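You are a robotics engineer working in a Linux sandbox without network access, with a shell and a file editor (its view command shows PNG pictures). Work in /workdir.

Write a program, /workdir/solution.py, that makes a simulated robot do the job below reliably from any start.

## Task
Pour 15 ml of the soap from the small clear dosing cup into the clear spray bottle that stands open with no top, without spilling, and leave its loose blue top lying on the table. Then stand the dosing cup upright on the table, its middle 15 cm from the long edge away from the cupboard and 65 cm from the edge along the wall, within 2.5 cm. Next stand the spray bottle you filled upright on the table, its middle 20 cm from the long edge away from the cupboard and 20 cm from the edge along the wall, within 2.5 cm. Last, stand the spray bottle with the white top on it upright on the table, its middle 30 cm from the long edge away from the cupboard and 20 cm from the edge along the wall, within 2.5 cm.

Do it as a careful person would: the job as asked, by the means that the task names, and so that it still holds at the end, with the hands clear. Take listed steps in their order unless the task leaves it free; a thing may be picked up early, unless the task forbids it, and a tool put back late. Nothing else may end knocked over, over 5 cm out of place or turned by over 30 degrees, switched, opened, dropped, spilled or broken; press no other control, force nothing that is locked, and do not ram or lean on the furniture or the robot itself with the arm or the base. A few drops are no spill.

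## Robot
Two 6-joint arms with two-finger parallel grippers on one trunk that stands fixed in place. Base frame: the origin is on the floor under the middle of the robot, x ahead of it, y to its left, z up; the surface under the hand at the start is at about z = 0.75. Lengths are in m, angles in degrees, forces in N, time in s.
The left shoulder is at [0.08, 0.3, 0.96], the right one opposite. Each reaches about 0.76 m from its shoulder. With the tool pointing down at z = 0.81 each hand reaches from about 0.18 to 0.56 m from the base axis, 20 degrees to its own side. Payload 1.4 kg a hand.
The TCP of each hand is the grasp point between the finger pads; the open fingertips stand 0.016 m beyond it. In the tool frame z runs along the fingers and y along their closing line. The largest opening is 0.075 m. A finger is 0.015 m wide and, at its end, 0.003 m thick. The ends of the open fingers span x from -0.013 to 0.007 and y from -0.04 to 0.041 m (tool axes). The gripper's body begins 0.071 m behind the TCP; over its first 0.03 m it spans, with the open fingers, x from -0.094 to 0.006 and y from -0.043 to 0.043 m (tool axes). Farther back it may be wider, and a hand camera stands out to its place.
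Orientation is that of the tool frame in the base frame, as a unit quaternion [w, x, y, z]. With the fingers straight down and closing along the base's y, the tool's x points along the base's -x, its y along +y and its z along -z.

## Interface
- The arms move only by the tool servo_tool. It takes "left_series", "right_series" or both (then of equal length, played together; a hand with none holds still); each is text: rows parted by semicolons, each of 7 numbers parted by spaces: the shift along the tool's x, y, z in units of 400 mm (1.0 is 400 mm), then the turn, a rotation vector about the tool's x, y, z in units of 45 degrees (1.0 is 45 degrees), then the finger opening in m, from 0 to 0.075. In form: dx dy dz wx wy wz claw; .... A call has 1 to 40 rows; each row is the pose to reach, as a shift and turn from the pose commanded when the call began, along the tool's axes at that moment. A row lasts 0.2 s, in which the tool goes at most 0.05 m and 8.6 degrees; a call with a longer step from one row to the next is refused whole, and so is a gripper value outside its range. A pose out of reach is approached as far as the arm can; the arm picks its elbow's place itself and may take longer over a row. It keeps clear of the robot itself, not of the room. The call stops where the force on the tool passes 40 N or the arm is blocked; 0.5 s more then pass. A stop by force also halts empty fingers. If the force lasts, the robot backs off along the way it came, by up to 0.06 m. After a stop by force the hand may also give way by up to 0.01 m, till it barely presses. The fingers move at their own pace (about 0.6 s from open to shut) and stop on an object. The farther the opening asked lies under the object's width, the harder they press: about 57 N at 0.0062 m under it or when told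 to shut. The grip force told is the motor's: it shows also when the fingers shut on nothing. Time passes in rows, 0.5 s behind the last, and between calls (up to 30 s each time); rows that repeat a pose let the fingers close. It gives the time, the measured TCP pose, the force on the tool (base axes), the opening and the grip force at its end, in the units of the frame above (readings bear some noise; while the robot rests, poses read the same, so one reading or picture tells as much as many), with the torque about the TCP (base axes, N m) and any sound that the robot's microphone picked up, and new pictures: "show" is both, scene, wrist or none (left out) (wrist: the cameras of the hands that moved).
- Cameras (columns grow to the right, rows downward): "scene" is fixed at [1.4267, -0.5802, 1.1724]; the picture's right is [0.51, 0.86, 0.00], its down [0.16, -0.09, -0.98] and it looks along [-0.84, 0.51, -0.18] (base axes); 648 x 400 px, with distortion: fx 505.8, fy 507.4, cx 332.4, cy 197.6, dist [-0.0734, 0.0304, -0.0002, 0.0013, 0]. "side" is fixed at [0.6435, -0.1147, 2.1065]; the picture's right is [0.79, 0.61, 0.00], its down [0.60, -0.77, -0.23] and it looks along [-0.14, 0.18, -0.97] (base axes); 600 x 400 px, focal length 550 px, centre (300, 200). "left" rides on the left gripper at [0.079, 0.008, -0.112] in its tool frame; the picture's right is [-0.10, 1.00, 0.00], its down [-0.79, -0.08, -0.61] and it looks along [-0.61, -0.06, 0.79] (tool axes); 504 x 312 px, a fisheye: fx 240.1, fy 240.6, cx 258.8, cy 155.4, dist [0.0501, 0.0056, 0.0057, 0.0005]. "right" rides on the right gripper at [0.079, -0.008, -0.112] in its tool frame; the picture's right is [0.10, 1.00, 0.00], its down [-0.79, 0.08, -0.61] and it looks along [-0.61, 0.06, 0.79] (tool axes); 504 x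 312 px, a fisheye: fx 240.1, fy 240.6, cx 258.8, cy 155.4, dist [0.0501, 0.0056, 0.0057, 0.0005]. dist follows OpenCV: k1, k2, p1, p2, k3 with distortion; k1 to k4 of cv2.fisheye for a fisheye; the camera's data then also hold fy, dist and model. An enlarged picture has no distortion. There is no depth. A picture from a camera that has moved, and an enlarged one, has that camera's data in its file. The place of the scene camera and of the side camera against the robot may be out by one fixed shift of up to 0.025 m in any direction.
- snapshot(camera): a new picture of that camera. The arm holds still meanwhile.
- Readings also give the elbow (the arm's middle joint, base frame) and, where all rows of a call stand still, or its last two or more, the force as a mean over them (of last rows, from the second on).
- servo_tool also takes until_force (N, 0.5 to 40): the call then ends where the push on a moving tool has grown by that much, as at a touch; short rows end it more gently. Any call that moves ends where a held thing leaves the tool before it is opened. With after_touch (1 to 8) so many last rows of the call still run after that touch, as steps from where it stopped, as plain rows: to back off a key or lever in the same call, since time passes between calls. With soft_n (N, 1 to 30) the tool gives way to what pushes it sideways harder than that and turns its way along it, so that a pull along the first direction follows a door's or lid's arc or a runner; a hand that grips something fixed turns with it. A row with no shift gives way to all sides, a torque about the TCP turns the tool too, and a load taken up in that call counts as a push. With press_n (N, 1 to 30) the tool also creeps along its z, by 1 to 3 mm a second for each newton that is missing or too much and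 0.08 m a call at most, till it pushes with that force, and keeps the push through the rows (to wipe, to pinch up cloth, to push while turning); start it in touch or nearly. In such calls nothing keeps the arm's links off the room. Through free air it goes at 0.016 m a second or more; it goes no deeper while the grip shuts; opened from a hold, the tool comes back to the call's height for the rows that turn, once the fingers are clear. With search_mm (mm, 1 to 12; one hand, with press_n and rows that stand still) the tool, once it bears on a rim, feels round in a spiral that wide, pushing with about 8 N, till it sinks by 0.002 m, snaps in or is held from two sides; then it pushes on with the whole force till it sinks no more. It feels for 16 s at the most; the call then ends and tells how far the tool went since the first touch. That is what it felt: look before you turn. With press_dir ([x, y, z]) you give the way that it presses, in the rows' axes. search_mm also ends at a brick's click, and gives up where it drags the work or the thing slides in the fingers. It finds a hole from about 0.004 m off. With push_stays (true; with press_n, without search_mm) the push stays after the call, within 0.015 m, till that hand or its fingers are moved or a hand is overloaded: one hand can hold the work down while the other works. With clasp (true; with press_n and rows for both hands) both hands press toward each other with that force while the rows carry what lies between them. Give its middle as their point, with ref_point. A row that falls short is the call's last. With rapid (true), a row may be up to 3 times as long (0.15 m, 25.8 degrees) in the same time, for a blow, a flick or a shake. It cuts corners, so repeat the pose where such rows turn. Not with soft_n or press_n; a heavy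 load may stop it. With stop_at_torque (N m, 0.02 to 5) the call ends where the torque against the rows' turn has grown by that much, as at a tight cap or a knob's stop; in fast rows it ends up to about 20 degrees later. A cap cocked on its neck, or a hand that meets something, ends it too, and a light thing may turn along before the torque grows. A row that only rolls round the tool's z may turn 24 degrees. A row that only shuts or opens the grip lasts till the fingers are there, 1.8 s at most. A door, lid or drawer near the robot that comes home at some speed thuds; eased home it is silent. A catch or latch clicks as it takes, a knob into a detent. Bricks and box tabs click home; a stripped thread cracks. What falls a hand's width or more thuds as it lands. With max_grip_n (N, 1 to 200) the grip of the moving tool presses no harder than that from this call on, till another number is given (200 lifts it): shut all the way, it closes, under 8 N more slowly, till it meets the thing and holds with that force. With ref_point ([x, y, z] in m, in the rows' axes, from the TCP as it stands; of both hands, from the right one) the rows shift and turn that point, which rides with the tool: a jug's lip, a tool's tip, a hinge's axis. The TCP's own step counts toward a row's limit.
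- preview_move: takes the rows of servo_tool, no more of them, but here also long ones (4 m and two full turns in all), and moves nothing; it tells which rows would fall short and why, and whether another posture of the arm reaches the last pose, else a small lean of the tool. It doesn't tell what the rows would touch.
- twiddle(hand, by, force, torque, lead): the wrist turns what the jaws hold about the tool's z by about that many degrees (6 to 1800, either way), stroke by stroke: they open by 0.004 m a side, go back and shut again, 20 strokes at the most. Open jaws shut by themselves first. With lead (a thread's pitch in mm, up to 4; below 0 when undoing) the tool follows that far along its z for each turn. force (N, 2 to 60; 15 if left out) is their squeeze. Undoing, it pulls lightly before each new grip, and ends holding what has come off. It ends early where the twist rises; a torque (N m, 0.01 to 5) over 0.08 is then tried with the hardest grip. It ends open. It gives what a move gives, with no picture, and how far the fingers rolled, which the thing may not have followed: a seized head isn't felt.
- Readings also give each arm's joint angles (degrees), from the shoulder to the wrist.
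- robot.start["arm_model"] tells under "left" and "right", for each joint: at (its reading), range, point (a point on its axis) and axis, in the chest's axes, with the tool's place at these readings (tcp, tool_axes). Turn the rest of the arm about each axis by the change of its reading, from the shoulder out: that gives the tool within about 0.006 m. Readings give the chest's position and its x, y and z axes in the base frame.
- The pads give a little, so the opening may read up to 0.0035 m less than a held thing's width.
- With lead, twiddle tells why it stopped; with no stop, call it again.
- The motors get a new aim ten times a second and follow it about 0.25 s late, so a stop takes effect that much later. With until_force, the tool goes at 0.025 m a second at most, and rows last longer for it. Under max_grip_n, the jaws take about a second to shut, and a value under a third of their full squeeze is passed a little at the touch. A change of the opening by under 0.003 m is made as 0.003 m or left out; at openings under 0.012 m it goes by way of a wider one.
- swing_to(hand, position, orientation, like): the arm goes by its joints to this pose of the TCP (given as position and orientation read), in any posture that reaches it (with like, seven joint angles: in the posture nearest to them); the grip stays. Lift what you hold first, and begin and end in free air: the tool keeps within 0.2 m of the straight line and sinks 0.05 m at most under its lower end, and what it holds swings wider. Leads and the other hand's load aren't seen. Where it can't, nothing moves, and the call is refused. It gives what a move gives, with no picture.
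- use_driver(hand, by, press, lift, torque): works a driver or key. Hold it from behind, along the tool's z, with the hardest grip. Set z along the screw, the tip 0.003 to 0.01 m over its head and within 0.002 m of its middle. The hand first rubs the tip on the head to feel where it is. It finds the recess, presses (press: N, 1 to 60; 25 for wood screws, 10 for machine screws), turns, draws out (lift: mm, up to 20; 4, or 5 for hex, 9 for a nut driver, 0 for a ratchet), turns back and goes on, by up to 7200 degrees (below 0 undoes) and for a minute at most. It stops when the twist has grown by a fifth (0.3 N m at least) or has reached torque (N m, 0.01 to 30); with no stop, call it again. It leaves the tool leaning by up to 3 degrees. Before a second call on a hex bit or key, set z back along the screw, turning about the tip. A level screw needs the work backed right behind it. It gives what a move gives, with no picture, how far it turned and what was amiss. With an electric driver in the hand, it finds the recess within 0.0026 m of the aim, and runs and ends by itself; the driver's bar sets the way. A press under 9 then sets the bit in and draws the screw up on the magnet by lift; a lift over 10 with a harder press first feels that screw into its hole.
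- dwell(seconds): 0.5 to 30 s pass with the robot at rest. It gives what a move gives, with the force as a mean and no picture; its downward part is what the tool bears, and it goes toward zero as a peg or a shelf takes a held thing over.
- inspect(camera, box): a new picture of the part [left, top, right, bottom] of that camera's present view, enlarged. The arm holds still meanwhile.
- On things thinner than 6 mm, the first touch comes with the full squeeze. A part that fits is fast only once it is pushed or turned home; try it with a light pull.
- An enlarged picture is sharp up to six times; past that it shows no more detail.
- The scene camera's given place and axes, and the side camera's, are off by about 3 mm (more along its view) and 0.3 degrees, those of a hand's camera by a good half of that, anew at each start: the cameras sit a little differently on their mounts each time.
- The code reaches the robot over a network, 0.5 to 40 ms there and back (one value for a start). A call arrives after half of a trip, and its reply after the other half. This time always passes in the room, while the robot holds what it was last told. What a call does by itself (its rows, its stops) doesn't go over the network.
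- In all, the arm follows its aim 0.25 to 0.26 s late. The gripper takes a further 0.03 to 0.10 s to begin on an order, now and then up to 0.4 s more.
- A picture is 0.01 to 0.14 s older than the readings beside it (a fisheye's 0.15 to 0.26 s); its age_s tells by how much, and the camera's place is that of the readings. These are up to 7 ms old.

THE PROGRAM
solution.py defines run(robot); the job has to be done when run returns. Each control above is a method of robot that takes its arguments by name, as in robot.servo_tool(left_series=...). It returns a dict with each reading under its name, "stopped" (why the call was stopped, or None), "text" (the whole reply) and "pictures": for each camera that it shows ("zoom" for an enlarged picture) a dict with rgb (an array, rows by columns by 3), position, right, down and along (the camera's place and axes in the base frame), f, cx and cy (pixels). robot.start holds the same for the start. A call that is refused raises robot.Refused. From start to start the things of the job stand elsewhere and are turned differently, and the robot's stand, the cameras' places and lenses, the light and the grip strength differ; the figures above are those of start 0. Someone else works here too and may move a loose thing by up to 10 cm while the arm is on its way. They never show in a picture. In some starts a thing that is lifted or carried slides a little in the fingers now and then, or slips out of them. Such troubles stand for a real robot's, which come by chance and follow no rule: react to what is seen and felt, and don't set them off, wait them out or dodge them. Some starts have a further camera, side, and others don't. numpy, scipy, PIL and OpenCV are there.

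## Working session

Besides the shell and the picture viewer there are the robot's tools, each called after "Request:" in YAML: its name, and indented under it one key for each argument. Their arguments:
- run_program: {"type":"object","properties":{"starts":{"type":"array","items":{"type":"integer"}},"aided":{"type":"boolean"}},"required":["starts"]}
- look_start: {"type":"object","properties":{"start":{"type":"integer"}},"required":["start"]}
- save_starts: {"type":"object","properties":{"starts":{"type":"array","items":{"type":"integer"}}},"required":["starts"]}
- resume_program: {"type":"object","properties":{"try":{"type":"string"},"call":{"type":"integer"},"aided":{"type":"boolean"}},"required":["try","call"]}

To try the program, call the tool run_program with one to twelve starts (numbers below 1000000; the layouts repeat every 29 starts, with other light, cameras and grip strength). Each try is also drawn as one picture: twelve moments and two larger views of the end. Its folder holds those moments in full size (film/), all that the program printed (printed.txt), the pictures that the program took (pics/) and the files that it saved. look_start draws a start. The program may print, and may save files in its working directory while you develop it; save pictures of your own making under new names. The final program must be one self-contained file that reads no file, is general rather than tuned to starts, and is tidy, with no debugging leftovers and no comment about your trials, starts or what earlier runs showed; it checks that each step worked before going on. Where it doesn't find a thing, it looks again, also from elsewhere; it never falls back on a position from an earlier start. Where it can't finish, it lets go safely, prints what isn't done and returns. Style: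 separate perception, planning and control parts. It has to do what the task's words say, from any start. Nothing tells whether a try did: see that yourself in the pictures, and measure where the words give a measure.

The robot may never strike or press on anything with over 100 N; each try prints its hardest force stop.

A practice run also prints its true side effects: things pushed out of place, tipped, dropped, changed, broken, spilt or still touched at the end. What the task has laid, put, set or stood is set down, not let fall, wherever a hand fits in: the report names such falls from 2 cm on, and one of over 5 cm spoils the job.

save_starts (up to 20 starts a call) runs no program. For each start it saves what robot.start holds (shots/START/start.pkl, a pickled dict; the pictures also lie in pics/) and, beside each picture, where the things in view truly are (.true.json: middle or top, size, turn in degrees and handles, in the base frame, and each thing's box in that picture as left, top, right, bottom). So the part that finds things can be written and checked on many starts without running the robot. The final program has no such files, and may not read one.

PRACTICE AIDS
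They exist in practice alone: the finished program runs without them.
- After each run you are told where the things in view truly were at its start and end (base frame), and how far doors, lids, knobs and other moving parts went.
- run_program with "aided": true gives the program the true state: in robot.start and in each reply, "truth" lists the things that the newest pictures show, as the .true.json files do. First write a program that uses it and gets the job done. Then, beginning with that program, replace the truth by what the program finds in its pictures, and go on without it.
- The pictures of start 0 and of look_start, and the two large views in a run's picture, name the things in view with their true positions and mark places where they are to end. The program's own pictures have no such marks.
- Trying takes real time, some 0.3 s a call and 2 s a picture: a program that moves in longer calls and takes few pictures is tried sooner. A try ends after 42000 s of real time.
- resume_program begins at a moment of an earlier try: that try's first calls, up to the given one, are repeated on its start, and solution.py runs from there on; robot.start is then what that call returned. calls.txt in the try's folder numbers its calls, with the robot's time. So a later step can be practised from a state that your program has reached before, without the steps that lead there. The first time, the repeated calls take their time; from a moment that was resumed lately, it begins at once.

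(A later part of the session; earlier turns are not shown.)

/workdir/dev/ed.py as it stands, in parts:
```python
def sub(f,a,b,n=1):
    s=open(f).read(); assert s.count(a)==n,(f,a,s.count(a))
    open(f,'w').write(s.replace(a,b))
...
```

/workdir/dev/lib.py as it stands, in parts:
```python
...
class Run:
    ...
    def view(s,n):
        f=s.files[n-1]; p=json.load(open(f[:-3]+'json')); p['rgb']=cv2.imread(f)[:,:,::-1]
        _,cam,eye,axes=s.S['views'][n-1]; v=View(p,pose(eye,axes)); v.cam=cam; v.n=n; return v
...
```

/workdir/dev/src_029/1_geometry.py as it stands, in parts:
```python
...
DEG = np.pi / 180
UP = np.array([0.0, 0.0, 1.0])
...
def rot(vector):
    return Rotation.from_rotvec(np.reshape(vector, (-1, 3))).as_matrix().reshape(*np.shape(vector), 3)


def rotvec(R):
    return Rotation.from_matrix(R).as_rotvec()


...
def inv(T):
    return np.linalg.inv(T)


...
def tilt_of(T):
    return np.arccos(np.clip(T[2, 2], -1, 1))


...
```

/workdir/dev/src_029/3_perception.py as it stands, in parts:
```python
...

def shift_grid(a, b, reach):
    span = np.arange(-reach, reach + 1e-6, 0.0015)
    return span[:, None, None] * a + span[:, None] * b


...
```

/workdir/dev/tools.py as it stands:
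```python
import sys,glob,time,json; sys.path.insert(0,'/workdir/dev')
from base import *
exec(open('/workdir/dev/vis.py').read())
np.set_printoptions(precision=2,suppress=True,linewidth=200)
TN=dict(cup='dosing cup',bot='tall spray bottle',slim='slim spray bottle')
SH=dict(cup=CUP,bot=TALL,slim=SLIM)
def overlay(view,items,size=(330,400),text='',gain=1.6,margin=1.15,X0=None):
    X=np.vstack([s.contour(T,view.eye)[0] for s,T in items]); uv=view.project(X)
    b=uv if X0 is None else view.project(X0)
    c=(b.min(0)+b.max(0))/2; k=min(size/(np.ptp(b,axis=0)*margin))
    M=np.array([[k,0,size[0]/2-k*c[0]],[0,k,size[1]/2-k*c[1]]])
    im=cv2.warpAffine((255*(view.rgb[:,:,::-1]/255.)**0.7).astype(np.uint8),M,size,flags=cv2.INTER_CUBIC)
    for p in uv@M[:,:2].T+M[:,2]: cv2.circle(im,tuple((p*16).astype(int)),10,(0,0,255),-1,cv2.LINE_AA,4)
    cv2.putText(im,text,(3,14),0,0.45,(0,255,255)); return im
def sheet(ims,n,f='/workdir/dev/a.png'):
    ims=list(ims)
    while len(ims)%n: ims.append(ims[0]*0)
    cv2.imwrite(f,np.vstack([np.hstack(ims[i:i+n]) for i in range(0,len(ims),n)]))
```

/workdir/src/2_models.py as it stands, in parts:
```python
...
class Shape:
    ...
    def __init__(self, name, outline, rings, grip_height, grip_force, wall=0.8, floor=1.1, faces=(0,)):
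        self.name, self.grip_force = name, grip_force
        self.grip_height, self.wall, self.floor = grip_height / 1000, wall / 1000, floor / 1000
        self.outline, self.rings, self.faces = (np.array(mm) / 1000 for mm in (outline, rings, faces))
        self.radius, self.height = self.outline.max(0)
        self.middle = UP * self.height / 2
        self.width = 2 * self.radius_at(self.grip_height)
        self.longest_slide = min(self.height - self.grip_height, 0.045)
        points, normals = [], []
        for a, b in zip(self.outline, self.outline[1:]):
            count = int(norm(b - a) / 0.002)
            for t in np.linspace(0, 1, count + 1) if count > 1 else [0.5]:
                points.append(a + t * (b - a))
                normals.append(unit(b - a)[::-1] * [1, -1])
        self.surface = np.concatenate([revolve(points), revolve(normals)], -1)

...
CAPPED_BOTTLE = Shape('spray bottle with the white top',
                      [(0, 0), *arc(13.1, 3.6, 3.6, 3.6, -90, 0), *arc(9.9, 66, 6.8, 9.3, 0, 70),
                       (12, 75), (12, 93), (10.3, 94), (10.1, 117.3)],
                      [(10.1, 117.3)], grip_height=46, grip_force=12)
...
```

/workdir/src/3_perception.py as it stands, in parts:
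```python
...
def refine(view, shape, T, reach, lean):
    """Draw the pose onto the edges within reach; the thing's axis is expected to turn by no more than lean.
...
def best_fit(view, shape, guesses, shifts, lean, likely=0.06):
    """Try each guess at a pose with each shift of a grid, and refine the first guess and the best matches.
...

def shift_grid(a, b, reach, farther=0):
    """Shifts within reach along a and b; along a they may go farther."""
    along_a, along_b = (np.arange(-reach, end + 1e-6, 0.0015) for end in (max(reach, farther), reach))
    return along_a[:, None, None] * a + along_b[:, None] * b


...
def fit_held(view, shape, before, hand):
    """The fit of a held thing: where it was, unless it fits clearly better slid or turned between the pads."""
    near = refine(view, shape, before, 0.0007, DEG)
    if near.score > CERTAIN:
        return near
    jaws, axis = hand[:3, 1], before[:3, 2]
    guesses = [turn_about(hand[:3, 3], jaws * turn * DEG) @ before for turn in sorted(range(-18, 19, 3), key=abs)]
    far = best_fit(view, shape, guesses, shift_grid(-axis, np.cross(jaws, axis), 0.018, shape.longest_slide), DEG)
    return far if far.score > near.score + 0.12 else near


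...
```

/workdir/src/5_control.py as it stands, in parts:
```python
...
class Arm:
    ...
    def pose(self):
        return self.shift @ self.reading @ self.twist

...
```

```bash
cd /workdir; cat src/5_control.py
```

```text
# ---------------------------------------------------------------------------------------------------
# Control
# ---------------------------------------------------------------------------------------------------

CARRY_HEIGHT = 0.025
ARMS_APART = 0.022  # the robot lets its hands come no closer


def errors(shift=0.0, turn=0.0, slide=0.0, swivel=0.0):
    """The covariance of a hand's shift and turn, and of its load's slide and swivel between the pads."""
    return np.diag(np.repeat([shift, turn, slide, swivel], [3, 3, 2, 1]) ** 2)


UNKNOWN = errors(0.015, 3 * DEG)  # how far off a hand may be before it has seen anything
PLAY = errors(0.005, 2 * DEG)  # how far it may jump by the play in its joints
SLIP = errors(slide=0.008, swivel=10 * DEG)
CREEP = errors(slide=0.002, swivel=2.5 * DEG)  # a slip too small to notice

Clue = namedtuple('Clue', 'score surprise effect doubt')


def fuse(doubt, clues):
    """Estimate the errors as a Kalman filter does, leaving out the clues that contradict better ones.

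    Gives the weight of the clues that agree, the errors, and the doubt that remains.
    """
    support, error = 0, np.zeros(len(doubt))
    for score, surprise, H, noise in sorted(clues, key=lambda clue: -clue.score):
        rest, weights = surprise - H @ error, inv(H @ doubt @ H.T + noise)
        if rest @ weights @ rest < 30:
            gain = doubt @ H.T @ weights
            support, error, doubt = support + score - 0.5, error + gain @ rest, doubt - gain @ H @ doubt
    return support, error, doubt


class Arm:
    """One arm, moved and read in the room frame."""

    def __init__(self, robot, side):
        self.robot, self.side = robot, side
        self.model = ArmModel(robot.start, side)
        self.note(robot.start)
        self.command, self.opening = self.reading, MAX_OPENING
        self.friction, self.sag = np.array([0.2, 0.65, 0.35, 0.35, 0.42, 0.27]) * DEG, np.zeros(6)
        self.forget()
        self.camera = Camera(robot, side, self)
        self.parked = carried(lookout(self.model), hand_spheres(MAX_OPENING)) + [0, 0, 0, ARMS_APART]

    def forget(self):
        """Start afresh, with an empty hand that is taken to be where it is read."""
        self.shift, self.twist, self.doubt = np.eye(4), np.eye(4), UNKNOWN
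        self.load = self.hold = self.seen_hold = None  # the load's pose in the tool frame: reckoned, and last seen

    def note(self, reply):
        R = Rotation.from_quat(np.roll(reply[f'{self.side}_orientation'], -1)).as_matrix()
        self.reading, self.width = pose(reply[f'{self.side}_position'], R), reply[f'{self.side}_gripper_width']

    @property
    def pose(self):
        return self.shift @ self.reading @ self.twist

    @property
    def load_pose(self):
        return self.pose @ self.hold

    @property
    def holding(self):
        return self.load is not None and self.opening == 0 and self.width > 0.01

    @property
    def spheres(self):
        links = self.model.spheres(np.nan_to_num(self.model.joints(self.reading)))
        return np.vstack([carried(self.shift, links), carried(self.pose, hand_spheres(self.width))])

    def joints(self, T):
        return self.model.joints(inv(self.shift) @ T @ inv(self.twist))

    def leverage(self, point):
        """How the errors of the hand and of its hold shift and turn a thing at the point."""
        tcp, (x, jaws, z), wrist = self.pose[:3, 3], self.pose[:3, :3].T, apply(self.pose, WRIST)
        H = np.eye(6, 9)
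        H[:3, 3:] = np.transpose([*np.cross(np.eye(3), point - wrist), x, z, np.cross(jaws, point - tcp)])
        H[3:, 8] = jaws
        return H

    def slack(self, point):
        """How far from its place a thing at the point may show to the hand's camera."""
        H = self.leverage(point)[:3, :6]
        return 2 * np.sqrt(np.linalg.eigvalsh(H @ self.doubt[:6, :6] @ H.T)[-1])

    def clue(self, shape, expected, found, doubt=0, hand=0, hold=0):
        """What a fit tells of the errors of the hand and of its hold, which show in it with the given signs."""
        effect = self.leverage(apply(expected, shape.middle)) * np.repeat([hand, hold], [6, 3])
        return Clue(found.score, discrepancy(shape, expected, found), effect, found.doubt + doubt)

    def learn(self, clues):
        """Correct the hand's pose and its hold. Tells whether any of the clues was believable.

        They are taken to have jumped only if that agrees with clearly more of what is seen.
        """
        steady, jumped = fuse(self.doubt, clues), fuse(self.doubt + PLAY + CREEP, clues)
        support, error, self.doubt = jumped if jumped[0] > steady[0] + 0.25 else steady
        seen = pose(error[:3]) @ turn_about(apply(self.pose, WRIST), error[3:6]) @ self.pose
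        self.twist = turn_about(WRIST, rotvec(self.reading[:3, :3].T @ seen[:3, :3]))
        self.shift = pose(apply(seen, WRIST) - apply(self.reading, WRIST))
        if self.load:
            self.hold = pose([error[6], 0, error[7]], rot([0, error[8], 0])) @ self.hold
        return support > 0

    def play(self, commands, **options):
        commands = through([self.command, *commands], 0.045, 8 * DEG)
        for first in range(0, len(commands), 40):
            part = commands[first:first + 40]
            steps = inv(self.command) @ part
            rows = np.hstack([steps[:, :3, 3] / 0.4, rotvec(steps[:, :3, :3]) / (45 * DEG)])
            series = '; '.join(' '.join(f'{v:.6f}' for v in (*row, self.opening)) for row in rows)
            reply = self.robot.servo_tool(**{f'{self.side}_series': series}, **options)
            self.note(reply)
            self.command = self.reading if reply['stopped'] else part[-1]
            if reply['stopped']:
                raise Trouble(f"the {self.side} arm was stopped: {reply['stopped']}")

    def follow(self, way, free=True):
        """Go through the poses, leading each joint by what its friction holds it back.

        A move through free air also serves to learn that lead better.
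        """
        goals, change = self.joints(way), inv(self.pose) @ way[-1]
        if not np.isfinite(goals).all():
            raise Trouble(f'the {self.side} arm does not reach that far')
        length, turn = norm(change[:3, 3]), norm(rotvec(change[:3, :3]))
        self.doubt = self.doubt + errors(0.0002 + 0.02 * length + 0.002 * turn, 0.001 + 0.1 * length + 0.04 * turn)
        mark, sense, aims = self.model.joints(self.reading), np.zeros(6), []
        for q in goals:
            moving = np.abs(q - mark) > 0.1 * DEG
            sense, mark = np.where(moving, np.sign(q - mark), sense), np.where(moving, q, mark)
            aims.append(q + self.sag + sense * self.friction)
        self.play(self.model.tool(np.array(aims)))
        miss = np.nan_to_num(goals[-1] - self.model.joints(self.reading))
        if free and np.abs(miss).max() > 2 * DEG:
            self.command = self.model.tool(aims[-1] - miss)
        elif free:
            lesson = 0.07 * np.clip(miss, -0.6 * DEG, 0.6 * DEG)
            self.sag, self.friction = self.sag + lesson * np.abs(sense), self.friction + lesson * sense

    def move(self, *waypoints, step=0.025, within=0.01):
        """Go through the waypoints, and make sure of the last."""
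        goal = waypoints[-1]
        for attempt in range(4):
            self.follow(through([self.pose, *waypoints], step, 6 * DEG, eased=True))
            miss, waypoints = norm(goal[:3, 3] - self.pose[:3, 3]), [goal]
            if miss < within:
                return
            if attempt and miss > within + 0.007:
                raise Trouble(f'the {self.side} arm is held back')

    def grip(self, opening, **options):
        self.opening = opening
        self.play([self.command] * 4, **options)

    def wait(self, seconds):
        self.note(self.robot.dwell(seconds=seconds))


class Handler:
    """Takes up, carries and stands things, guided by the cameras."""

    def __init__(self, robot):
        self.arms = [Arm(robot, side) for side in ('right', 'left')]
        self.room = Room(robot, self.arms)

    @property
    def planner(self):
        return Planner(self.room, self.room.poses)

    def other(self, arm):
        return self.arms[1 - self.arms.index(arm)]

    def view_load(self, arm):
        view = arm.holding and arm.camera.look(arm.load.hull(arm.load_pose, 0.025), self.room.blinds(arm.load))
        if not view:
            raise Trouble(f'the {arm.load.name} is not in the {arm.side} hand')
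        return view

    def has_slipped(self, arm):
        """See whether the load has slid in the fingers, and take note of how it sits now."""
        shape, before = arm.load, arm.pose @ arm.seen_hold
        found = fit_held(self.view_load(arm), shape, before, arm.pose)
        slide = discrepancy(shape, before, found)
        if found.score > 0.45 and slide @ inv(found.doubt) @ slide < 16:
            return False
        arm.doubt = arm.doubt + SLIP
        if found.score > SEEN:
            arm.seen_hold = inv(arm.pose) @ found.pose
            found = found._replace(pose=align(before, found.pose) @ arm.load_pose)
            arm.learn([arm.clue(shape, arm.load_pose, found, scatter(0.002, 3 * DEG), hold=1)])
        return True

    def take_bearings(self, arm, shape):
        if not arm.learn(self.room.sight(arm, shape)):
            raise Trouble(f'the {shape.name} is not where it was')

    def take(self, shape, arm, hand):
        room = self.room
        over, near, _ = approach(hand)
        grasp = inv(room.poses[shape]) @ np.array([near, hand])
        arm.opening = MAX_OPENING
        arm.move(over)
        if max(room.update(arm).values(), default=0) > 0.01:
            raise Trouble('a thing has been moved')
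        room.orient(self.other(arm), room.poses)
        near, hand = room.poses[shape] @ grasp
        arm.opening = opening_for(shape)
        self.take_bearings(arm, shape)
        for _ in range(3):
            arm.move(near, step=0.015, within=0.006)
            self.take_bearings(arm, shape)
            if norm(arm.pose[:3, 3] - near[:3, 3]) < 0.01:
                break
        arm.move(near, hand, step=0.015, within=0.004)
        self.take_bearings(arm, shape)
        arm.move(hand, step=0.015, within=0.002)
        self.close_on(arm, shape)
        arm.move(pose(UP * CARRY_HEIGHT) @ arm.pose, step=0.008, within=0.007)
        self.has_slipped(arm)
        arm.learn(room.track(arm, room.onlookers(arm), 0.012))

    def close_on(self, arm, shape):
        facing = pose(0 * UP, rot(UP * heading_of(arm.pose[:3, 2])))
        arm.load, arm.hold = shape, inv(arm.pose) @ self.room.poses.pop(shape) @ facing
        arm.seen_hold, arm.doubt = arm.hold, np.pad(arm.doubt[:6, :6], (0, 3)) + CREEP
        arm.grip(0, max_grip_n=shape.grip_force)
        found = refine(self.view_load(arm), shape, arm.load_pose, 0.0025, DEG)
        if found.score > SEEN:
            arm.hold = arm.seen_hold = inv(arm.pose) @ align(arm.load_pose, found.pose) @ arm.load_pose

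    def travel(self, arm, hand):
        arm.move(*chosen(self.planner.route(arm, hand), f'carry the {arm.load.name}'))

    def put(self, arm, place):
        shape = arm.load
        self.has_slipped(arm)
        hand = chosen(self.planner.put(arm, shape, place, for_standing(shape, arm.hold)), f'stand the {shape.name}')
        self.travel(arm, pose(UP * CARRY_HEIGHT) @ hand)
        arm.doubt = arm.doubt + CREEP
        for look in range(4):
            if not self.has_slipped(arm) and look:
                break
            arm.learn(self.room.track(arm, self.room.onlookers(arm), 0.03))
            upright = align(arm.pose @ for_standing(shape, arm.hold), pose(place + UP * 0.007))
            arm.move(upright @ arm.pose, step=0.008, within=0.003)
        self.touch_down(arm)
        arm.grip(opening_for(shape))
        self.room.poses[shape], arm.load = pose(place), None
        self.park(arm)

    def touch_down(self, arm):
        """Lower the load in small steps till it is seen to sink no more, but keep the hand off the table."""
        height, lowest = self.room.height_of(arm), max(0.002 - clearance(arm.load, arm.hold), -0.007)
        for _ in range(4):
            step = min(height - lowest, 0.005)
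            if step < 0.0015:
                return
            arm.follow(between(arm.pose, pose(UP * -step) @ arm.pose, 0.002, DEG), free=False)
            before, height = height, self.room.height_of(arm)
            if before - height < 0.4 * step and height < 0.006:
                return

    def park(self, arm):
        arm.move(*retreat(arm))

    def let_go(self, arm):
        """Stand what the arm holds at a free place nearby, and take the hand away."""
        if arm.holding:
            below, planner = np.r_[arm.load_pose[:2, 3], TABLE_Z], self.planner
            hold = for_standing(arm.load, arm.hold)
            plans = [Plan(planner.put(arm, arm.load, spot, hold).cost + norm(spot - below), spot)
                     for spot in [below, *planner.spots(below)]]
            self.put(arm, chosen(cheapest(plans), f'stand the {arm.load.name}'))
        else:
            arm.grip(arm.opening or MAX_OPENING)
            arm.forget()
            self.park(arm)

    def survey(self):
        """Clear the hands and find everything, with the hands' cameras if the fixed ones do not."""
        room = self.room
        for arm in self.arms:
            self.let_go(arm)
        room.survey()
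        for post, arm in itertools.product([(), (42 * DEG, 0.33)], self.arms):
            if room.missing() or room.table is None:
                arm.move(lookout(arm.model, *post))
                room.search(arm)
                self.park(arm)
        if room.missing() or room.table is None:
            raise Trouble(f"the {room.missing()[0].name if room.missing() else 'table'} is not found standing")
        room.update()


class Doser:
    """Pours from the cup in an arm's hand, while the other cameras watch the lip and the level in the bottle."""

    def __init__(self, handler, arm):
        self.handler, self.room, self.arm = handler, handler.room, arm
        self.gauges = {}  # cameras that are centred on the bottle's mouth, with the bottle's pose as each shows it
        self.room.update(arm)
        mouth = UP * OPEN_BOTTLE.height
        self.room.orient(handler.other(arm), [OPEN_BOTTLE])
        for camera in self.room.onlookers(arm):
            found = self.room.measure(camera, OPEN_BOTTLE, 0.006)
            if found:
                gauge = camera.centred(apply(found.pose, mouth), apply(self.room.poses[OPEN_BOTTLE], mouth))
                self.gauges[gauge] = gauge.pose @ inv(camera.pose) @ found.pose

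    def bottle_stands(self):
        for gauge, bottle in self.gauges.items():
            found = self.room.measure(gauge, OPEN_BOTTLE, 0.006)
            if found and norm(np.cross(unit(bottle[:3, 3] - found.view.eye), (found.pose - bottle)[:3, 3])) < 0.004:
                return True
        return False

    def level(self, gauge):
        view = gauge.look(OPEN_BOTTLE.hull(self.gauges[gauge], 0.005))
        return soap_amount(view, OPEN_BOTTLE, self.gauges[gauge]) if view else 0.0

    def aim(self, pour, reach, slipped):
        """Correct the cup's pose against the bottle."""
        arm, room = self.arm, self.room
        if not self.bottle_stands():
            raise Trouble('the open spray bottle is not where it was')
        if not arm.learn(room.track(arm, self.gauges, reach) + room.sight(arm, OPEN_BOTTLE)):
            raise Trouble('the cup is not seen over the bottle')
        way = pour.sweep((55 * DEG, 80 * DEG), (GAP, GAP)) @ inv(arm.hold)
        if slipped and self.handler.planner.crowding(arm, way, hand_spheres(arm.width), 0.02) == np.inf:
            raise Trouble('the cup has slid too far to pour')

    def steer(self):
        """Correct the cup's drift by a quick look. Tells whether that did."""
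        arm, room = self.arm, self.room
        return arm.learn(room.track(arm, self.gauges, DRIFT) + room.sight(arm, OPEN_BOTTLE, DRIFT))

    def tip(self, cups, turn):
        self.arm.follow(through([self.arm.pose, *cups @ inv(self.arm.hold)], 0.008, turn))

    def pour(self, first, last):
        """Pour, from the tilt at which the soap reaches the lip to the last. Gives the tilt reached.

        The cup is aimed before the soap runs, and then tilted steadily, since a stream that halts clogs the neck.
        The level in the bottle shows late, so it may end the pouring sooner but never prolongs it.
        """
        arm, handler = self.arm, self.handler
        pour = chosen(handler.planner.pour(arm, arm.hold, first, last), 'pour')
        levels = [gauge for gauge in self.gauges if not gauge.is_above(pour.bottle) and self.level(gauge) < DOSE - 4]
        back = pose(-0.02 * direction(pour.heading))  # from there the hand's camera sees the mouth
        handler.travel(arm, back @ pour.cup(0, 0.03) @ inv(arm.hold))
        handler.has_slipped(arm)
        tilt = first - 15 * DEG
        try:
            self.tip(back @ pour.sweep((0, tilt), (0.03, 0.03)), 3 * DEG)
            self.aim(pour, 0.035, handler.has_slipped(arm))
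            arm.move(back @ pour.cup(first - 5 * DEG, 0.02) @ inv(arm.hold), step=0.008)
            self.aim(pour, 0.012, handler.has_slipped(arm))
            tilt = first
            arm.move(pour.cup(tilt, GAP) @ inv(arm.hold), step=0.008, within=0.002)
            self.aim(pour, 0.01, handler.has_slipped(arm))
            for tilt in np.linspace(first, last, int((last - first) / (3 * DEG)) + 2)[1:]:
                self.tip(pour.cup(tilt, GAP)[None], 0.5 * DEG)
                if min(map(self.level, levels), default=0) > DOSE - 1.5:
                    break
                slipped = handler.has_slipped(arm)
                if slipped or tilt < first + 6 * DEG or not self.steer():
                    self.aim(pour, 0.01, slipped)
            arm.wait(1.5)
            return tilt_of(arm.load_pose)
        finally:
            if arm.holding:
                self.withdraw(pour, tilt)

    def withdraw(self, pour, tilt):
        """Let the last drop fall into the mouth, then lift the cup and bring it upright."""
        lip, less = apply(self.arm.load_pose, pour.lip), tilt - 15 * DEG
        cups = pour.sweep((tilt, less), (GAP, GAP + 0.003))
        self.tip(pose(lip - apply(cups[0], pour.lip)) @ cups[1:], 2 * DEG)
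        self.arm.wait(2)
        self.tip(pour.sweep((less, 0), (0.03, 0.03)), 4 * DEG)
```

```bash
cd /workdir/dev; cat ed.py lib.py t_held.py build.sh trace.py sum.py
```

```text
def sub(f,a,b,n=1):
    s=open(f).read(); assert s.count(a)==n,(f,a,s.count(a))
    open(f,'w').write(s.replace(a,b))
G,M,P,L,C,J=['/workdir/src/'+x for x in ('1_geometry.py','2_models.py','3_perception.py','4_planning.py','5_control.py','6_job.py')]
import sys,glob,time,json,pickle
for _f in sorted(glob.glob('/workdir/src/*.py')): exec(compile(open(_f).read(),_f,'exec'))
np.set_printoptions(precision=2,suppress=True,linewidth=200)
TN={CUP:'dosing cup',OPEN_BOTTLE:'tall spray bottle',CAPPED_BOTTLE:'slim spray bottle'}
_s=open('/workdir/dev/tools.py').read(); exec(_s[_s.index('def overlay'):])
def shot(i):
    s=pickle.load(open(f'/workdir/shots/{i}/start.pkl','rb')); T={}
    for f in glob.glob(f'/workdir/shots/{i}/pics/*.true.json'):
        for t in json.load(open(f))['things']: T[t['name']]=t
    return s,T
def plain_view(p):
    p=dict(p)
    if 'dist' in p:
        K=np.array([[p['f'],0,p['cx']],[0,p['fy'],p['cy']],[0,0,1]]); K2=K.copy(); K2[1,1]=p['f']
        m=cv2.initUndistortRectifyMap(K,p['dist'],None,K2,p['rgb'].shape[1::-1],cv2.CV_32FC1); p['rgb']=cv2.remap(p['rgb'],*m,cv2.INTER_CUBIC)
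    return View(p,camera_pose(p))
SN={'cup':CUP,'bot':OPEN_BOTTLE,'slim':CAPPED_BOTTLE}
class Run:
    def __init__(s,d):
        s.d=sorted(glob.glob(f'/workdir/runs/{d}'))[-1]; s.S=pickle.load(open(s.d+'/trace.pkl','rb'))
        s.files=sorted(glob.glob(s.d+'/pics/*_zoom.png'),key=lambda f:int(f.split('/')[-1].split('_')[0]))
    def view(s,n):
        f=s.files[n-1]; p=json.load(open(f[:-3]+'json')); p['rgb']=cv2.imread(f)[:,:,::-1]
        _,cam,eye,axes=s.S['views'][n-1]; v=View(p,pose(eye,axes)); v.cam=cam; v.n=n; return v
    def fits(s,n): return [f for f in s.S['fits'] if f[0]==n]
    def show(s,n,size=(400,440),**k):
        F=s.fits(n); return overlay(s.view(n),[(SN[f[2]],f[6]) for f in F],size,'#%d '%n+' '.join('%s %.2f'%(f[2],f[7]) for f in F),**k)
def crop(v,X,size=(400,330),txt=''):
    b=v.project(X); c=(b.min(0)+b.max(0))/2; k=min(size/np.ptp(b,axis=0))
    M=np.array([[k,0,size[0]/2-k*c[0]],[0,k,size[1]/2-k*c[1]]])
    a=cv2.warpAffine((255*(v.rgb[:,:,::-1]/255.)**0.65).astype(np.uint8),M,size,flags=cv2.INTER_CUBIC); cv2.putText(a,txt,(3,14),0,.45,(0,255,255)); return a
def ball(c,r): return c+r*np.vstack([np.eye(3),-np.eye(3)])
def reading(r,side): return pose(r[side+'_position'],Rotation.from_quat(np.roll(r[side+'_orientation'],-1)).as_matrix())
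"""refit the recorded in-hand fits of the bottles"""
from lib import *
n=0
for d in sorted(sum([glob.glob('/workdir/runs/%s*'%a) for a in sys.argv[1:]],[])):
    r=Run(d.split('/')[-1]); sc={}
    for f in r.S['fits']:
        if not(f[4]==.02 and f[5]==DEG) or f[2]=='cup': continue
        s=-1 if f[1]=='left' else 1
        m=rot(rotvec(np.column_stack([[s*.1,1,0],[-.79,s*.08,-.61],[-.61,s*.06,.79]])))
        hand=pose(f[8],f[9])@inv(pose([.079,-s*.008,-.112],m))
        v=r.view(f[0]); v.eye,v.axes,v.blinds=f[8],f[9],f[10]; F=fit_held(v,SN[f[2]],f[3],hand); n+=1; sc.setdefault(f[2],[]).append(round(float(F.score),2))
        if norm(F.pose[:3,3]-f[6][:3,3])>.003:
            print(d[-12:],f[0],f[1],f[2],'old %.2f'%f[7],np.round((f[6]-f[3])[:3,3]*1e3),'new %.2f'%F.score,np.round((F.pose-f[3])[:3,3]*1e3),'tilt %.0f'%(tilt_of(F.pose)/DEG),f[11][TN[SN[f[2]]]]['tilt'],flush=True)
print(n,'fits')
#!/bin/bash
# build.sh [final|noside]
cd /workdir; cat src/*.py > solution.py
[ "$1" = final ] && exit
echo "_NO_SIDE = $([ "$1" = noside ] && echo True || echo False)" >> solution.py; cat dev/trace.py >> solution.py
python3 -c "import solution" && rm -rf __pycache__


# ======== development trace (not part of the final file) ========
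import pickle as _pk, time as _tm, traceback as _tb
np.set_printoptions(precision=1, suppress=True, linewidth=200)
_TN = {CUP: 'dosing cup', OPEN_BOTTLE: 'tall spray bottle', CAPPED_BOTTLE: 'slim spray bottle'}
_SN = {CUP: 'cup', OPEN_BOTTLE: 'bot', CAPPED_BOTTLE: 'slim'}
_S = dict(n=0, t=0, truth={}, cam='', fits=[], views=[], calls=[]); _LOG = []
def _p(*a): _LOG.append('%6.1f ' % _S['t'] + ' '.join(str(x) for x in a))
class _Robot:
    def __init__(s, r):
        s.r, s.start, s.Refused = r, dict(r.start), r.Refused
        if _NO_SIDE: s.start['pictures'] = {k: v for k, v in r.start['pictures'].items() if k != 'side'}
        _S['truth'].update({t['name']: t for t in r.start.get('truth', [])})
    def __getattr__(s, name):
        def call(**kw):
            r = getattr(s.r, name)(**kw)
            _S['t'] = r.get('time', _S['t']); _S['truth'].update({t['name']: t for t in r.get('truth') or []})
            if name == 'inspect': _S['n'] += 1; _S['cam'] = kw['camera']
            else: _S['calls'].append((name, kw, {k: v for k, v in r.items() if k != 'pictures'}))
            if r['stopped']: _p('STOPPED', r['stopped'])
            for k in r:
                if 'sound' in k or 'heard' in k: _p('SOUND', r[k])
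            return r
        return call
def _wrap(owner, name, after=None, before=None):
    f = owner[name] if isinstance(owner, dict) else getattr(owner, name, None)
    if f is None: return
    def g(*a, **k):
        if before: before(*a, **k)
        r = f(*a, **k)
        if after: after(r, *a, **k)
        return r
    owner.__setitem__(name, g) if isinstance(owner, dict) else setattr(owner, name, g)
def _view(v, cam, *a): v.n, v.cam = _S['n'], cam.name; _S['views'].append((v.n, v.cam, v.eye.copy(), v.axes.copy()))
def _fit(F, view, shape, expected, reach=0, lean=0, *a):
    if not hasattr(view, 'n'): return
    held = isinstance(reach, np.ndarray)
    if held: reach, lean = 0.02, DEG
    d = apply(F.pose, shape.middle) - apply(expected, shape.middle)
    _S['fits'].append((view.n, view.cam, _SN[shape], expected, reach, lean, F.pose, F.score, view.eye.copy(), view.axes.copy(), view.blinds, dict(_S['truth'])))
    _p('   #%d %-5s %-4s %.2f vis %.2f' % (view.n, 'HELD' if held else view.cam, _SN[shape], F.score, len(view.contour(shape, F.pose)[0]) / len(shape.contour(F.pose, view.eye)[0])), d * 1e3, rotvec(align(expected, F.pose)[:3, :3]) / DEG, 'tilt %.1f' % (tilt_of(F.pose) / DEG))
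def _true(shape, T):
    t = _S['truth'].get(_TN[shape])
    if not t: return ''
    return 'vs truth %s tilt %.1f/%s' % ((apply(T, UP * t['size'][2] / 2) - t['centre']) * 1e3, tilt_of(T) / DEG, t['tilt'])
def _pre(arm, *a, **k): _S['before'] = arm.pose
def _corr(ok, arm, *a, **k):
    _p('  learn', ok, (arm.pose[:3, 3] - _S['before'][:3, 3]) * 1e3, 'shift', np.round(arm.shift[:3, 3] * 1e3), 'twist', rotvec(arm.twist[:3, :3]) / DEG,
       *((_true(arm.load, arm.load_pose), 'hold', apply(inv(arm.hold), 0 * UP) * 1e3, '%.1f' % (np.arcsin(-arm.hold[2, 2]) / DEG)) if arm.load else ()))
def _follow(_, arm, way, free=True):
    r = _S['calls'][-1][2]
    _p('  move', arm.side, len(way), 'to', np.round(way[-1][:3, 3] * 1e3), 'miss', (arm.pose[:3, 3] - way[-1][:3, 3]) * 1e3, 'q', np.round(arm.joints(arm.pose) / DEG), 'F', np.round(r[arm.side + '_force']), 'w %.1f' % (arm.width * 1e3))
_wrap(Camera, 'enlarge', _view); _wrap(globals(), 'fit', _fit); _wrap(globals(), 'fit_held', _fit); _wrap(Handler, 'has_slipped', lambda r, *a: r and _p('SLIPPED')); _wrap(Arm, 'learn', _corr, _pre); _wrap(Arm, 'follow', _follow)
_wrap(globals(), 'soap_amount', lambda r, v, sh, *a: _p('      soap', _SN[sh], v.cam, '%.2f ml' % r))
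_wrap(globals(), 'find_table', lambda T, v: _p('table', None if T is None else (T[:3, 3] * 1e3, round(heading_of(T[:3, 0]) / DEG, 2))))
def _chosen(p, why):
    _p(' plan', why, '%.2f' % p.cost)
    if isinstance(p.choice, Pour): _G['pour'] = p.choice
_G = {}
_wrap(globals(), 'chosen', before=_chosen)
_wrap(Room, 'height_of', lambda h, room, arm: _p('  height %.1f' % (h * 1e3), _S['truth'].get(_TN[arm.load], {}).get('foot_top_z'), _S['truth'].get(_TN[arm.load], {}).get('tilt')))
_wrap(Room, 'update', lambda m, room, *a: _p('update', *['%s %s %s' % (_SN[s], T[:2, 3] * 1e3, _true(s, T)) for s, T in room.poses.items()], 'clutter', len(room.clutter)))
def _watch(ml, d, *a):
    pour, C = _G['pour'], d.arm.load_pose; R = rot(-UP * pour.heading); rel = apply(C, pour.lip) - apply(pour.bottle, UP * OPEN_BOTTLE.height); extra = ()
    if _S['truth']:
        c, b = (_S['truth'][_TN[s]] for s in (CUP, OPEN_BOTTLE))
        extra = ('true', R @ (rel + np.subtract(c['centre'], b['centre']) - apply(C, CUP.middle) + apply(pour.bottle, OPEN_BOTTLE.middle)), c['tilt'])
    _p(' WATCH lip', R @ rel * 1e3, 'tilt %.1f ml %.2f' % (tilt_of(C) / DEG, ml or 0), *[x * 1e3 if isinstance(x, np.ndarray) else x for x in extra])
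_wrap(Doser, 'aim', _watch); _wrap(Doser, 'level', lambda ml, d, g: tilt_of(d.arm.load_pose) > 1 and _watch(ml, d))
for _n in ('take', 'put', 'park', 'survey', 'let_go'):
    _wrap(Handler, _n, before=lambda *a, _n=_n, **k: _p(_n.upper(), *[_SN[x] for x in a if isinstance(x, Shape)]))
_wrap(Trouble, '__init__', before=lambda s, *a: _p('TROUBLE', *a))
_run = run
def run(robot):
    t0, c0 = _tm.time(), _tm.process_time()
    try: _run(_Robot(robot))
    except Exception: _p(_tb.format_exc()); print(_tb.format_exc()[-600:])
    open('trace.txt', 'w').write('\n'.join(_LOG) + '\n'); _pk.dump(_S, open('trace.pkl', 'wb'))
    import resource; print('pictures', _S['n'], 'MB', resource.getrusage(0).ru_maxrss // 1024, 'real %.0f cpu %.0f' % (_tm.time() - t0, _tm.process_time() - c0), [l for l in _LOG if 'SLIPPED' in l or 'SOUND' in l])
_wrap(globals(), 'chosen', before=lambda p, why: isinstance(p.choice, Pour) and _p(' POUR spin %.0f heading %.0f' % (p.choice.spin / DEG, p.choice.heading / DEG)))
"""sum.py RUNPREFIX : pour summary per try"""
import sys,glob,re,numpy as np
for d in sorted(glob.glob('/workdir/runs/%s*'%sys.argv[1])):
    L=open(d+'/trace.txt').read().split('\n'); out=[]; soap=[]; lip=[]; te=[]
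    def flush():
        global soap
        if soap: out.append('['+' '.join(soap)+']'); soap=[]
    W=[]
    for l in L:
        m=re.search(r'soap (\w+) (\w+) ([\d.]+)',l)
        if m: soap.append(('' if soap and last==m[1] else m[1][0]+':')+'%.1f'%float(m[3])); last=m[1]
        if 'WATCH' in l:
            v=[float(x) for x in re.findall(r'-?\d+\.?\d*',l)]
            W.append('%.0f%s=%s'%(v[4],'/%.0f'%v[9] if len(v)>9 else '',','.join(soap)[2:])); soap=[]
            if v[1]>0 and len(v)>9 and v[9]>57: lip.append(v[6:9])
        if 'TAKE' in l or 'PUT' in l or 'TROUBLE' in l:
            out+=W[-4:]; W=[]; flush()
            if 'TROUBLE' in l: out.append('!')
    flush(); lip=np.array(lip)
    print(d.split('start')[1],' '.join(out),*(('lip',lip.min(0),lip.max(0)) if len(lip) else ()))
```

```bash
cd /workdir; grep -n "TAKE slim" runs/030_start347/trace.txt; awk '/TAKE slim/{f=1} f' runs/030_start347/trace.txt | cut -c1-200 | sed -n 20,75p
```

```text
283: 170.4 TAKE slim
 182.1   move left 1 to [494. 143. 802.] miss [ 0.7 -0.6  1.2] q [ 23.  33. 112.  -5.  92.   6.] F [ 1. -1.  2.] w 59.9
 186.9   move left 6 to [494. 143. 832.] miss [-1.6  0.9 -2.9] q [ 23.  29. 111.   0.  92.   6.] F [-1.  0. -3.] w 31.5
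 186.9    #169 HELD  slim 0.83 vis 0.61 [ 1.9 -0.9 -0.2] [-0.3  0.   0. ] tilt 0.3
 186.9    #170 scene slim 0.73 vis 0.46 [-6.   9.2 -5. ] [-0.4  0.6  0. ] tilt 1.0
 186.9    #171 right slim 0.73 vis 0.55 [ 4.6  5.4 -2.3] [0.5 1.1 0. ] tilt 1.7
 186.9   learn True [ 1.2  0.2 -0.3] shift [-2. 20.  1.] twist [-2.3  0.5  0.3] vs truth [-5.5 20.9  0.4] tilt 1.5/1 hold [ 0.4  3.7 51.4] 49.3
 186.9 PUT
 186.9    #172 HELD  slim 0.81 vis 0.61 [ 1.7 -0.8 -0.1] [-0.3  0.   0. ] tilt 0.6
 186.9  plan stand the spray bottle with the white top 1.01
 186.9  plan carry the spray bottle with the white top 0.10
 190.9   move left 14 to [532. 267. 831.] miss [ 2.9 -2.2 -1.2] q [ 12.  32. 105.   5. 110.  28.] F [ 4. -2. -1.] w 31.5
 190.9    #173 HELD  slim 0.61 vis 0.55 [4.1 1.2 6.3] [ 1.1 -2.8  0. ] tilt 4.1
 190.9   learn True [-0.  -0.  -0.1] shift [-2. 20.  1.] twist [-2.3  0.5  0.3] vs truth [-2.5 25.3 33.7] tilt 3.4/3 hold [-3.9  3.7 45.7] 52.5
 190.9 SLIPPED
 190.9    #174 scene slim 0.49 vis 0.53 [-10.4   9.5  -8. ] [-2.2  2.9 -0.1] tilt 1.4
 190.9    #175 right slim 0.49 vis 0.55 [  3.3   3.5 -11.5] [0.3 2.3 0.1] tilt 1.6
 190.9   learn False [0. 0. 0.] shift [-2. 20.  1.] twist [-2.3  0.5  0.3] vs truth [-2.5 25.3 33.7] tilt 3.4/3 hold [-3.9  3.7 45.7] 52.5
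 193.4   move left 6 to [528. 266. 803.] miss [19.7  1.  24.7] q [ 11.  34. 104.   3. 110.  29.] F [-2. -0.  6.] w 31.7
 195.3   move left 7 to [528. 266. 803.] miss [21.1 -0.3 24.2] q [ 11.  34. 104.   2. 110.  29.] F [-3.  0.  6.] w 31.7
 195.3 TROUBLE the left arm is held back
 195.3 SURVEY
 195.3 LET_GO
 196.6 PARK
 197.5   move right 2 to [ 319. -282.  960.] miss [-0.7  1.  -1.2] q [-10. -33. 143.  28.  61. -28.] F [-1.  1.  0.] w 75.1
 197.5 LET_GO
 197.5  plan stand the spray bottle with the white top 0.73
 197.5 PUT
 197.5    #176 HELD  slim 0.53 vis 0.52 [ 6.1  2.8 -6.1] [0.2 0.1 0. ] tilt 6.3
 197.5  plan stand the spray bottle with the white top 0.73
 197.5  plan carry the spray bottle with the white top 0.12
 202.9   move left 20 to [557. 269. 826.] miss [-1.6 -6.8 -1.9] q [  2.  39.  94.  15.  67. -25.] F [ 1. -1.  5.] w 31.7
 202.9    #177 HELD  slim 0.41 vis 0.61 [-8.3  5.5  5.1] [-0.1  0.1 -0. ] tilt 3.0
 202.9 SLIPPED
 202.9    #178 scene slim 0.55 vis 0.47 [-15.   15.4   8.2] [-4.4  6.7 -0.2] tilt 10.1
 202.9    #179 right slim 0.32 vis 0.64 [ 9.  -3.1  9. ] [-2.7 -4.7  0.2] tilt 6.4
 202.9   learn True [-2.  -3.6  4.3] shift [-1. 21.  4.] twist [-0.8  0.3 -1.8] vs truth [ 7.9 19.4 42.4] tilt 10.7/32 hold [ 0.4  3.7 34.9] 42.2
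 205.7   move left 8 to [561. 266. 792.] miss [-18.4   1.  -15.2] q [  0.  41. 108.  -8.  65. -26.] F [ 0. -1.  6.] w 31.7
 207.3   move left 5 to [561. 266. 792.] miss [-5.1  5.2 -6.9] q [  0.  41. 107.  -9.  67. -26.] F [-2. -0. -0.] w 31.7
 207.3 TROUBLE the left arm is held back
 207.3 SURVEY
 207.3 LET_GO
 208.6 PARK
 209.5   move right 2 to [ 319. -282.  960.] miss [-0.7  0.7 -0.8] q [-10. -33. 143.  28.  60. -28.] F [-0.  2. -0.] w 75.1
 209.5 LET_GO
 209.5  plan stand the spray bottle with the white top 0.88
 209.5 PUT
 209.5    #180 HELD  slim 0.26 vis 0.55 [-5.1  3.   5.4] [-0.  0. -0.] tilt 9.0
 209.5 SLIPPED
 209.5  plan stand the spray bottle with the white top 0.75
 209.5  plan carry the spray bottle with the white top 0.43
 215.5   move left 22 to [552. 137. 815.] miss [ -2.6   6.3 -14.4] q [ 22.  40. 104. -11.  96.   2.] F [ 0. -1.  2.] w 31.7
 216.2   move left 1 to [552. 137. 815.] miss [-3.7  2.  -5.6] q [ 21.  39. 106. -12.  93.   2.] F [ 2. -2. -3.] w 31.7
 216.2    #181 HELD  slim 0.45 vis 0.70 [ 10.9  -4.3 -15.3] [-0.6 -3.   0.1] tilt 13.2
 216.2 SLIPPED
 216.2    #182 scene slim 0.40 vis 0.79 [16.7 -4.8 18.3] [ 0.4  0.1 -0. ] tilt 1.0
 216.2    #183 right slim 0.42 vis 0.47 [-18.7  25.1 -16.3] [-1.  -1.9  0. ] tilt 1.5
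```

```bash
cd /workdir/dev; cat > t_h2.py <<'EOF'
from lib import *
r=Run('030_start347'); ims=[]
for f in r.S['fits']:
    if not(f[4]==.02 and f[5]==DEG) or f[2]!='slim': continue
    s=-1 if f[1]=='left' else 1
    m=rot(rotvec(np.column_stack([[s*.1,1,0],[-.79,s*.08,-.61],[-.61,s*.06,.79]])))
    hand=pose(f[8],f[9])@inv(pose([.079,-s*.008,-.112],m))
    v=r.view(f[0]); v.eye,v.axes,v.blinds=f[8],f[9],f[10]
    print(f[0],'%.2f'%f[7])
    if f[0]==173:
        for d in range(0,46,4):
            F=refine(v,CAPPED_BOTTLE,pose(-f[3][:3,2]*d/1000)@f[3],.002,DEG); print(d,'%.2f'%F.score,np.round((F.pose-f[3])[:3,3]*1e3),'%.1f'%(tilt_of(F.pose)/DEG))
            if d==28: F28=F
        ims.append(overlay(v,[],(500,400),'raw')); ims.append(overlay(v,[(CAPPED_BOTTLE,F28.pose)],(500,400),'28'))
    F=fit_held(v,CAPPED_BOTTLE,f[3],hand)
    ims.append(overlay(v,[(CAPPED_BOTTLE,F.pose)],(500,400),'#%d %.2f'%(f[0],F.score)))
sheet(ims[:6],3)
EOF
python3 t_h2.py; sed -n '/def overlay/,$p' tools.py
```

```text
169 0.83
172 0.81
173 0.61
0 0.50 [-3. -3. -5.] 1.4
4 0.48 [-2. -3. -9.] 1.5
8 0.48 [-1. -2. -9.] 1.5
12 0.53 [ -1.  -3. -17.] 1.5
16 0.54 [ -1.  -3. -17.] 1.5
20 0.54 [ -1.  -3. -17.] 1.5
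24 0.61 [  3.  -2. -32.] 1.5
28 0.61 [  3.  -2. -32.] 1.5
32 0.61 [  3.  -2. -32.] 1.5
36 0.61 [  3.  -2. -32.] 1.5
40 0.61 [  3.  -2. -32.] 1.5
44 0.39 [  4.  -2. -51.] 1.4
def overlay(view,items,size=(330,400),text='',gain=1.6,margin=1.15,X0=None):
    X=np.vstack([s.contour(T,view.eye)[0] for s,T in items]); uv=view.project(X)
    b=uv if X0 is None else view.project(X0)
    c=(b.min(0)+b.max(0))/2; k=min(size/(np.ptp(b,axis=0)*margin))
    M=np.array([[k,0,size[0]/2-k*c[0]],[0,k,size[1]/2-k*c[1]]])
    im=cv2.warpAffine((255*(view.rgb[:,:,::-1]/255.)**0.7).astype(np.uint8),M,size,flags=cv2.INTER_CUBIC)
    for p in uv@M[:,:2].T+M[:,2]: cv2.circle(im,tuple((p*16).astype(int)),10,(0,0,255),-1,cv2.LINE_AA,4)
    cv2.putText(im,text,(3,14),0,0.45,(0,255,255)); return im
def sheet(ims,n,f='/workdir/dev/a.png'):
    ims=list(ims)
    while len(ims)%n: ims.append(ims[0]*0)
    cv2.imwrite(f,np.vstack([np.hstack(ims[i:i+n]) for i in range(0,len(ims),n)]))Traceback (most recent call last):
  File "/workdir/dev/t_h2.py", line 14, in <module>
    ims.append(overlay(v,[],(500,400),'raw')); ims.append(overlay(v,[(CAPPED_BOTTLE,F28.pose)],(500,400),'28'))
               ~~~~~~~^^^^^^^^^^^^^^^^^^^^^^
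  File "<string>", line 2, in overlay
    return _nx.concatenate(arrs, 0, dtype=dtype, casting=casting)
           ~~~~~~~~~~~~~~~^^^^^^^^^^^^^^^^^^^^^^^^^^^^^^^^^^^^^^^
ValueError: need at least one array to concatenate
```

```bash
cd /workdir/dev; sed -i "s/ims.append(overlay(v,\[\],(500,400),'raw')); //" t_h2.py; sed -i 's/^sheet(ims\[:6\],3)/sheet(ims[1:4]+[r.show(174,(500,400),margin=1.6),r.show(175,(500,400),margin=1.6),r.show(171,(500,400),margin=1.6)],3)/' t_h2.py; python3 t_h2.py >/dev/null
```

```text
(no output)
```

View /workdir/dev/a.png

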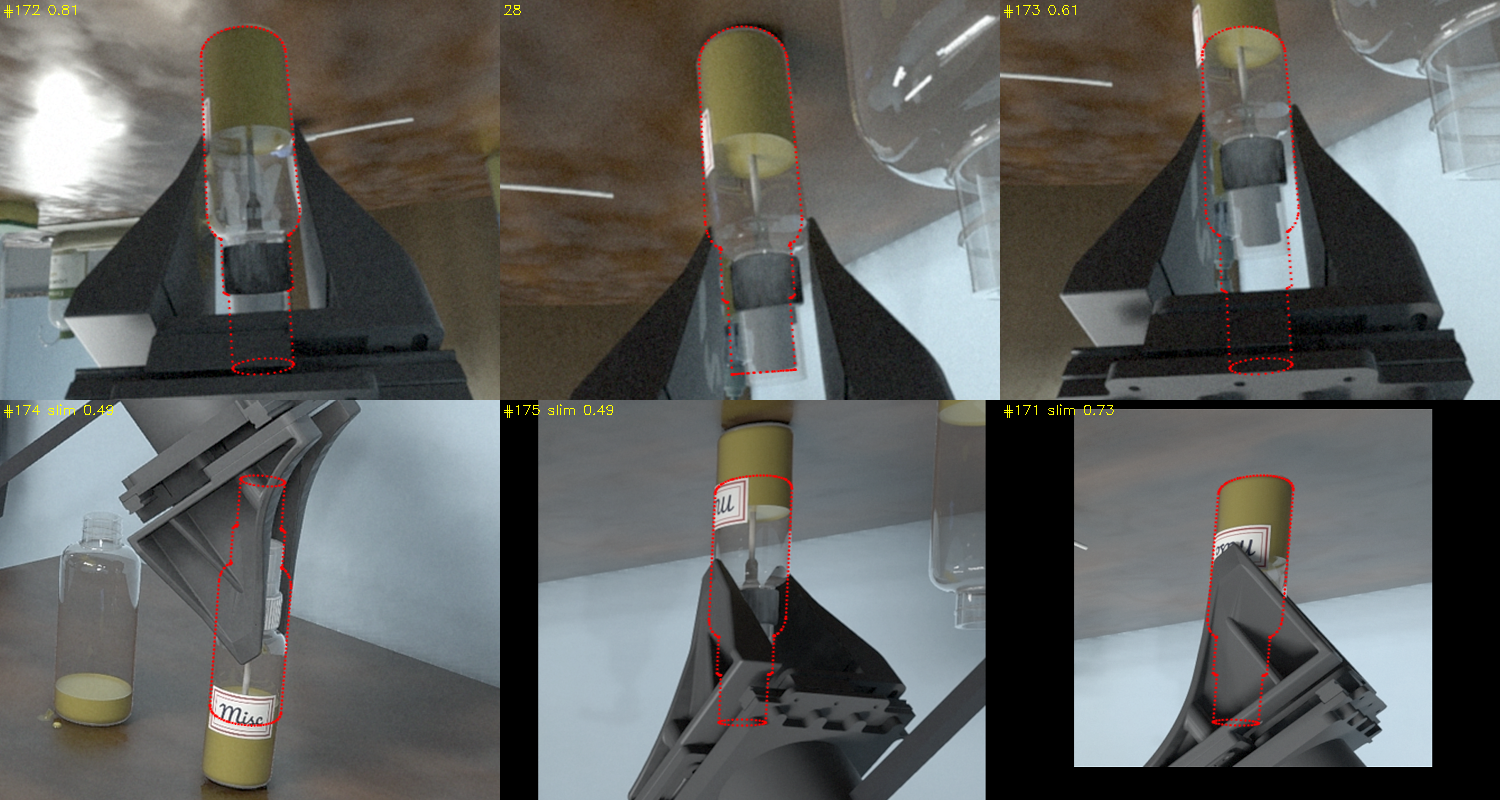

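```bash
cd /workdir/dev
python3 - <<'EOF'
from ed import *
sub(P,'''def shift_grid(a, b, reach, farther=0):
    """Shifts within reach along a and b; along a they may go farther."""
    along_a, along_b = (np.arange(-reach, end + 1e-6, 0.0015) for end in (max(reach, farther), reach))
    return along_a[:, None, None] * a + along_b[:, None] * b
''','''def shift_grid(a, b, reach):
    steps = np.arange(-reach, reach + 1e-6, 0.0015)
    return steps[:, None, None] * a + steps[:, None] * b
''')
sub(P,'''    far = best_fit(view, shape, guesses, shift_grid(-axis, np.cross(jaws, axis), 0.018, shape.longest_slide), DEG)
    return far if far.score > near.score + 0.12 else near
''','''    shifts = shift_grid(axis, np.cross(jaws, axis), 0.018)
    fits = [best_fit(view, shape, [T @ pose(-UP * slide) for T in guesses], shifts, DEG)
            for slide in (0, 0.028) if slide < shape.height - shape.grip_height]
    far = max(fits, key=lambda found: found.score)
    return far if far.score > near.score + 0.12 else near
''')
sub(M,'''        self.longest_slide = min(self.height - self.grip_height, 0.045)
''','')
EOF
time python3 t_held.py 030 029 027
```

```text
029_start339 165 left slim old 0.64 [-14.   3. -19.] new 0.72 [ -1.   0. -30.] tilt 0 15
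029_start339 166 left slim old 0.73 [11. -2. -5.] new 0.74 [ 14.  -3. -10.] tilt 3 20
030_start333 157 left slim old 0.74 [ -5.   3. -11.] new 0.74 [ -9.   4. -10.] tilt 7 1
030_start347 173 left slim old 0.61 [7. 2. 6.] new 0.61 [  3.  -2. -32.] tilt 2 3
030_start347 176 left slim old 0.53 [ 6.  3. -6.] new 0.71 [-18.  -9. -37.] tilt 12 15
030_start347 180 left slim old 0.26 [-5.  3.  5.] new 0.40 [ -3.   6. -25.] tilt 9 90
030_start347 181 left slim old 0.45 [ 14.  -5. -15.] new 0.49 [ 14.  -6. -19.] tilt 7 89
310 fits
real	3m15.311s
user	3m8.211s
sys	0m10.320s
```

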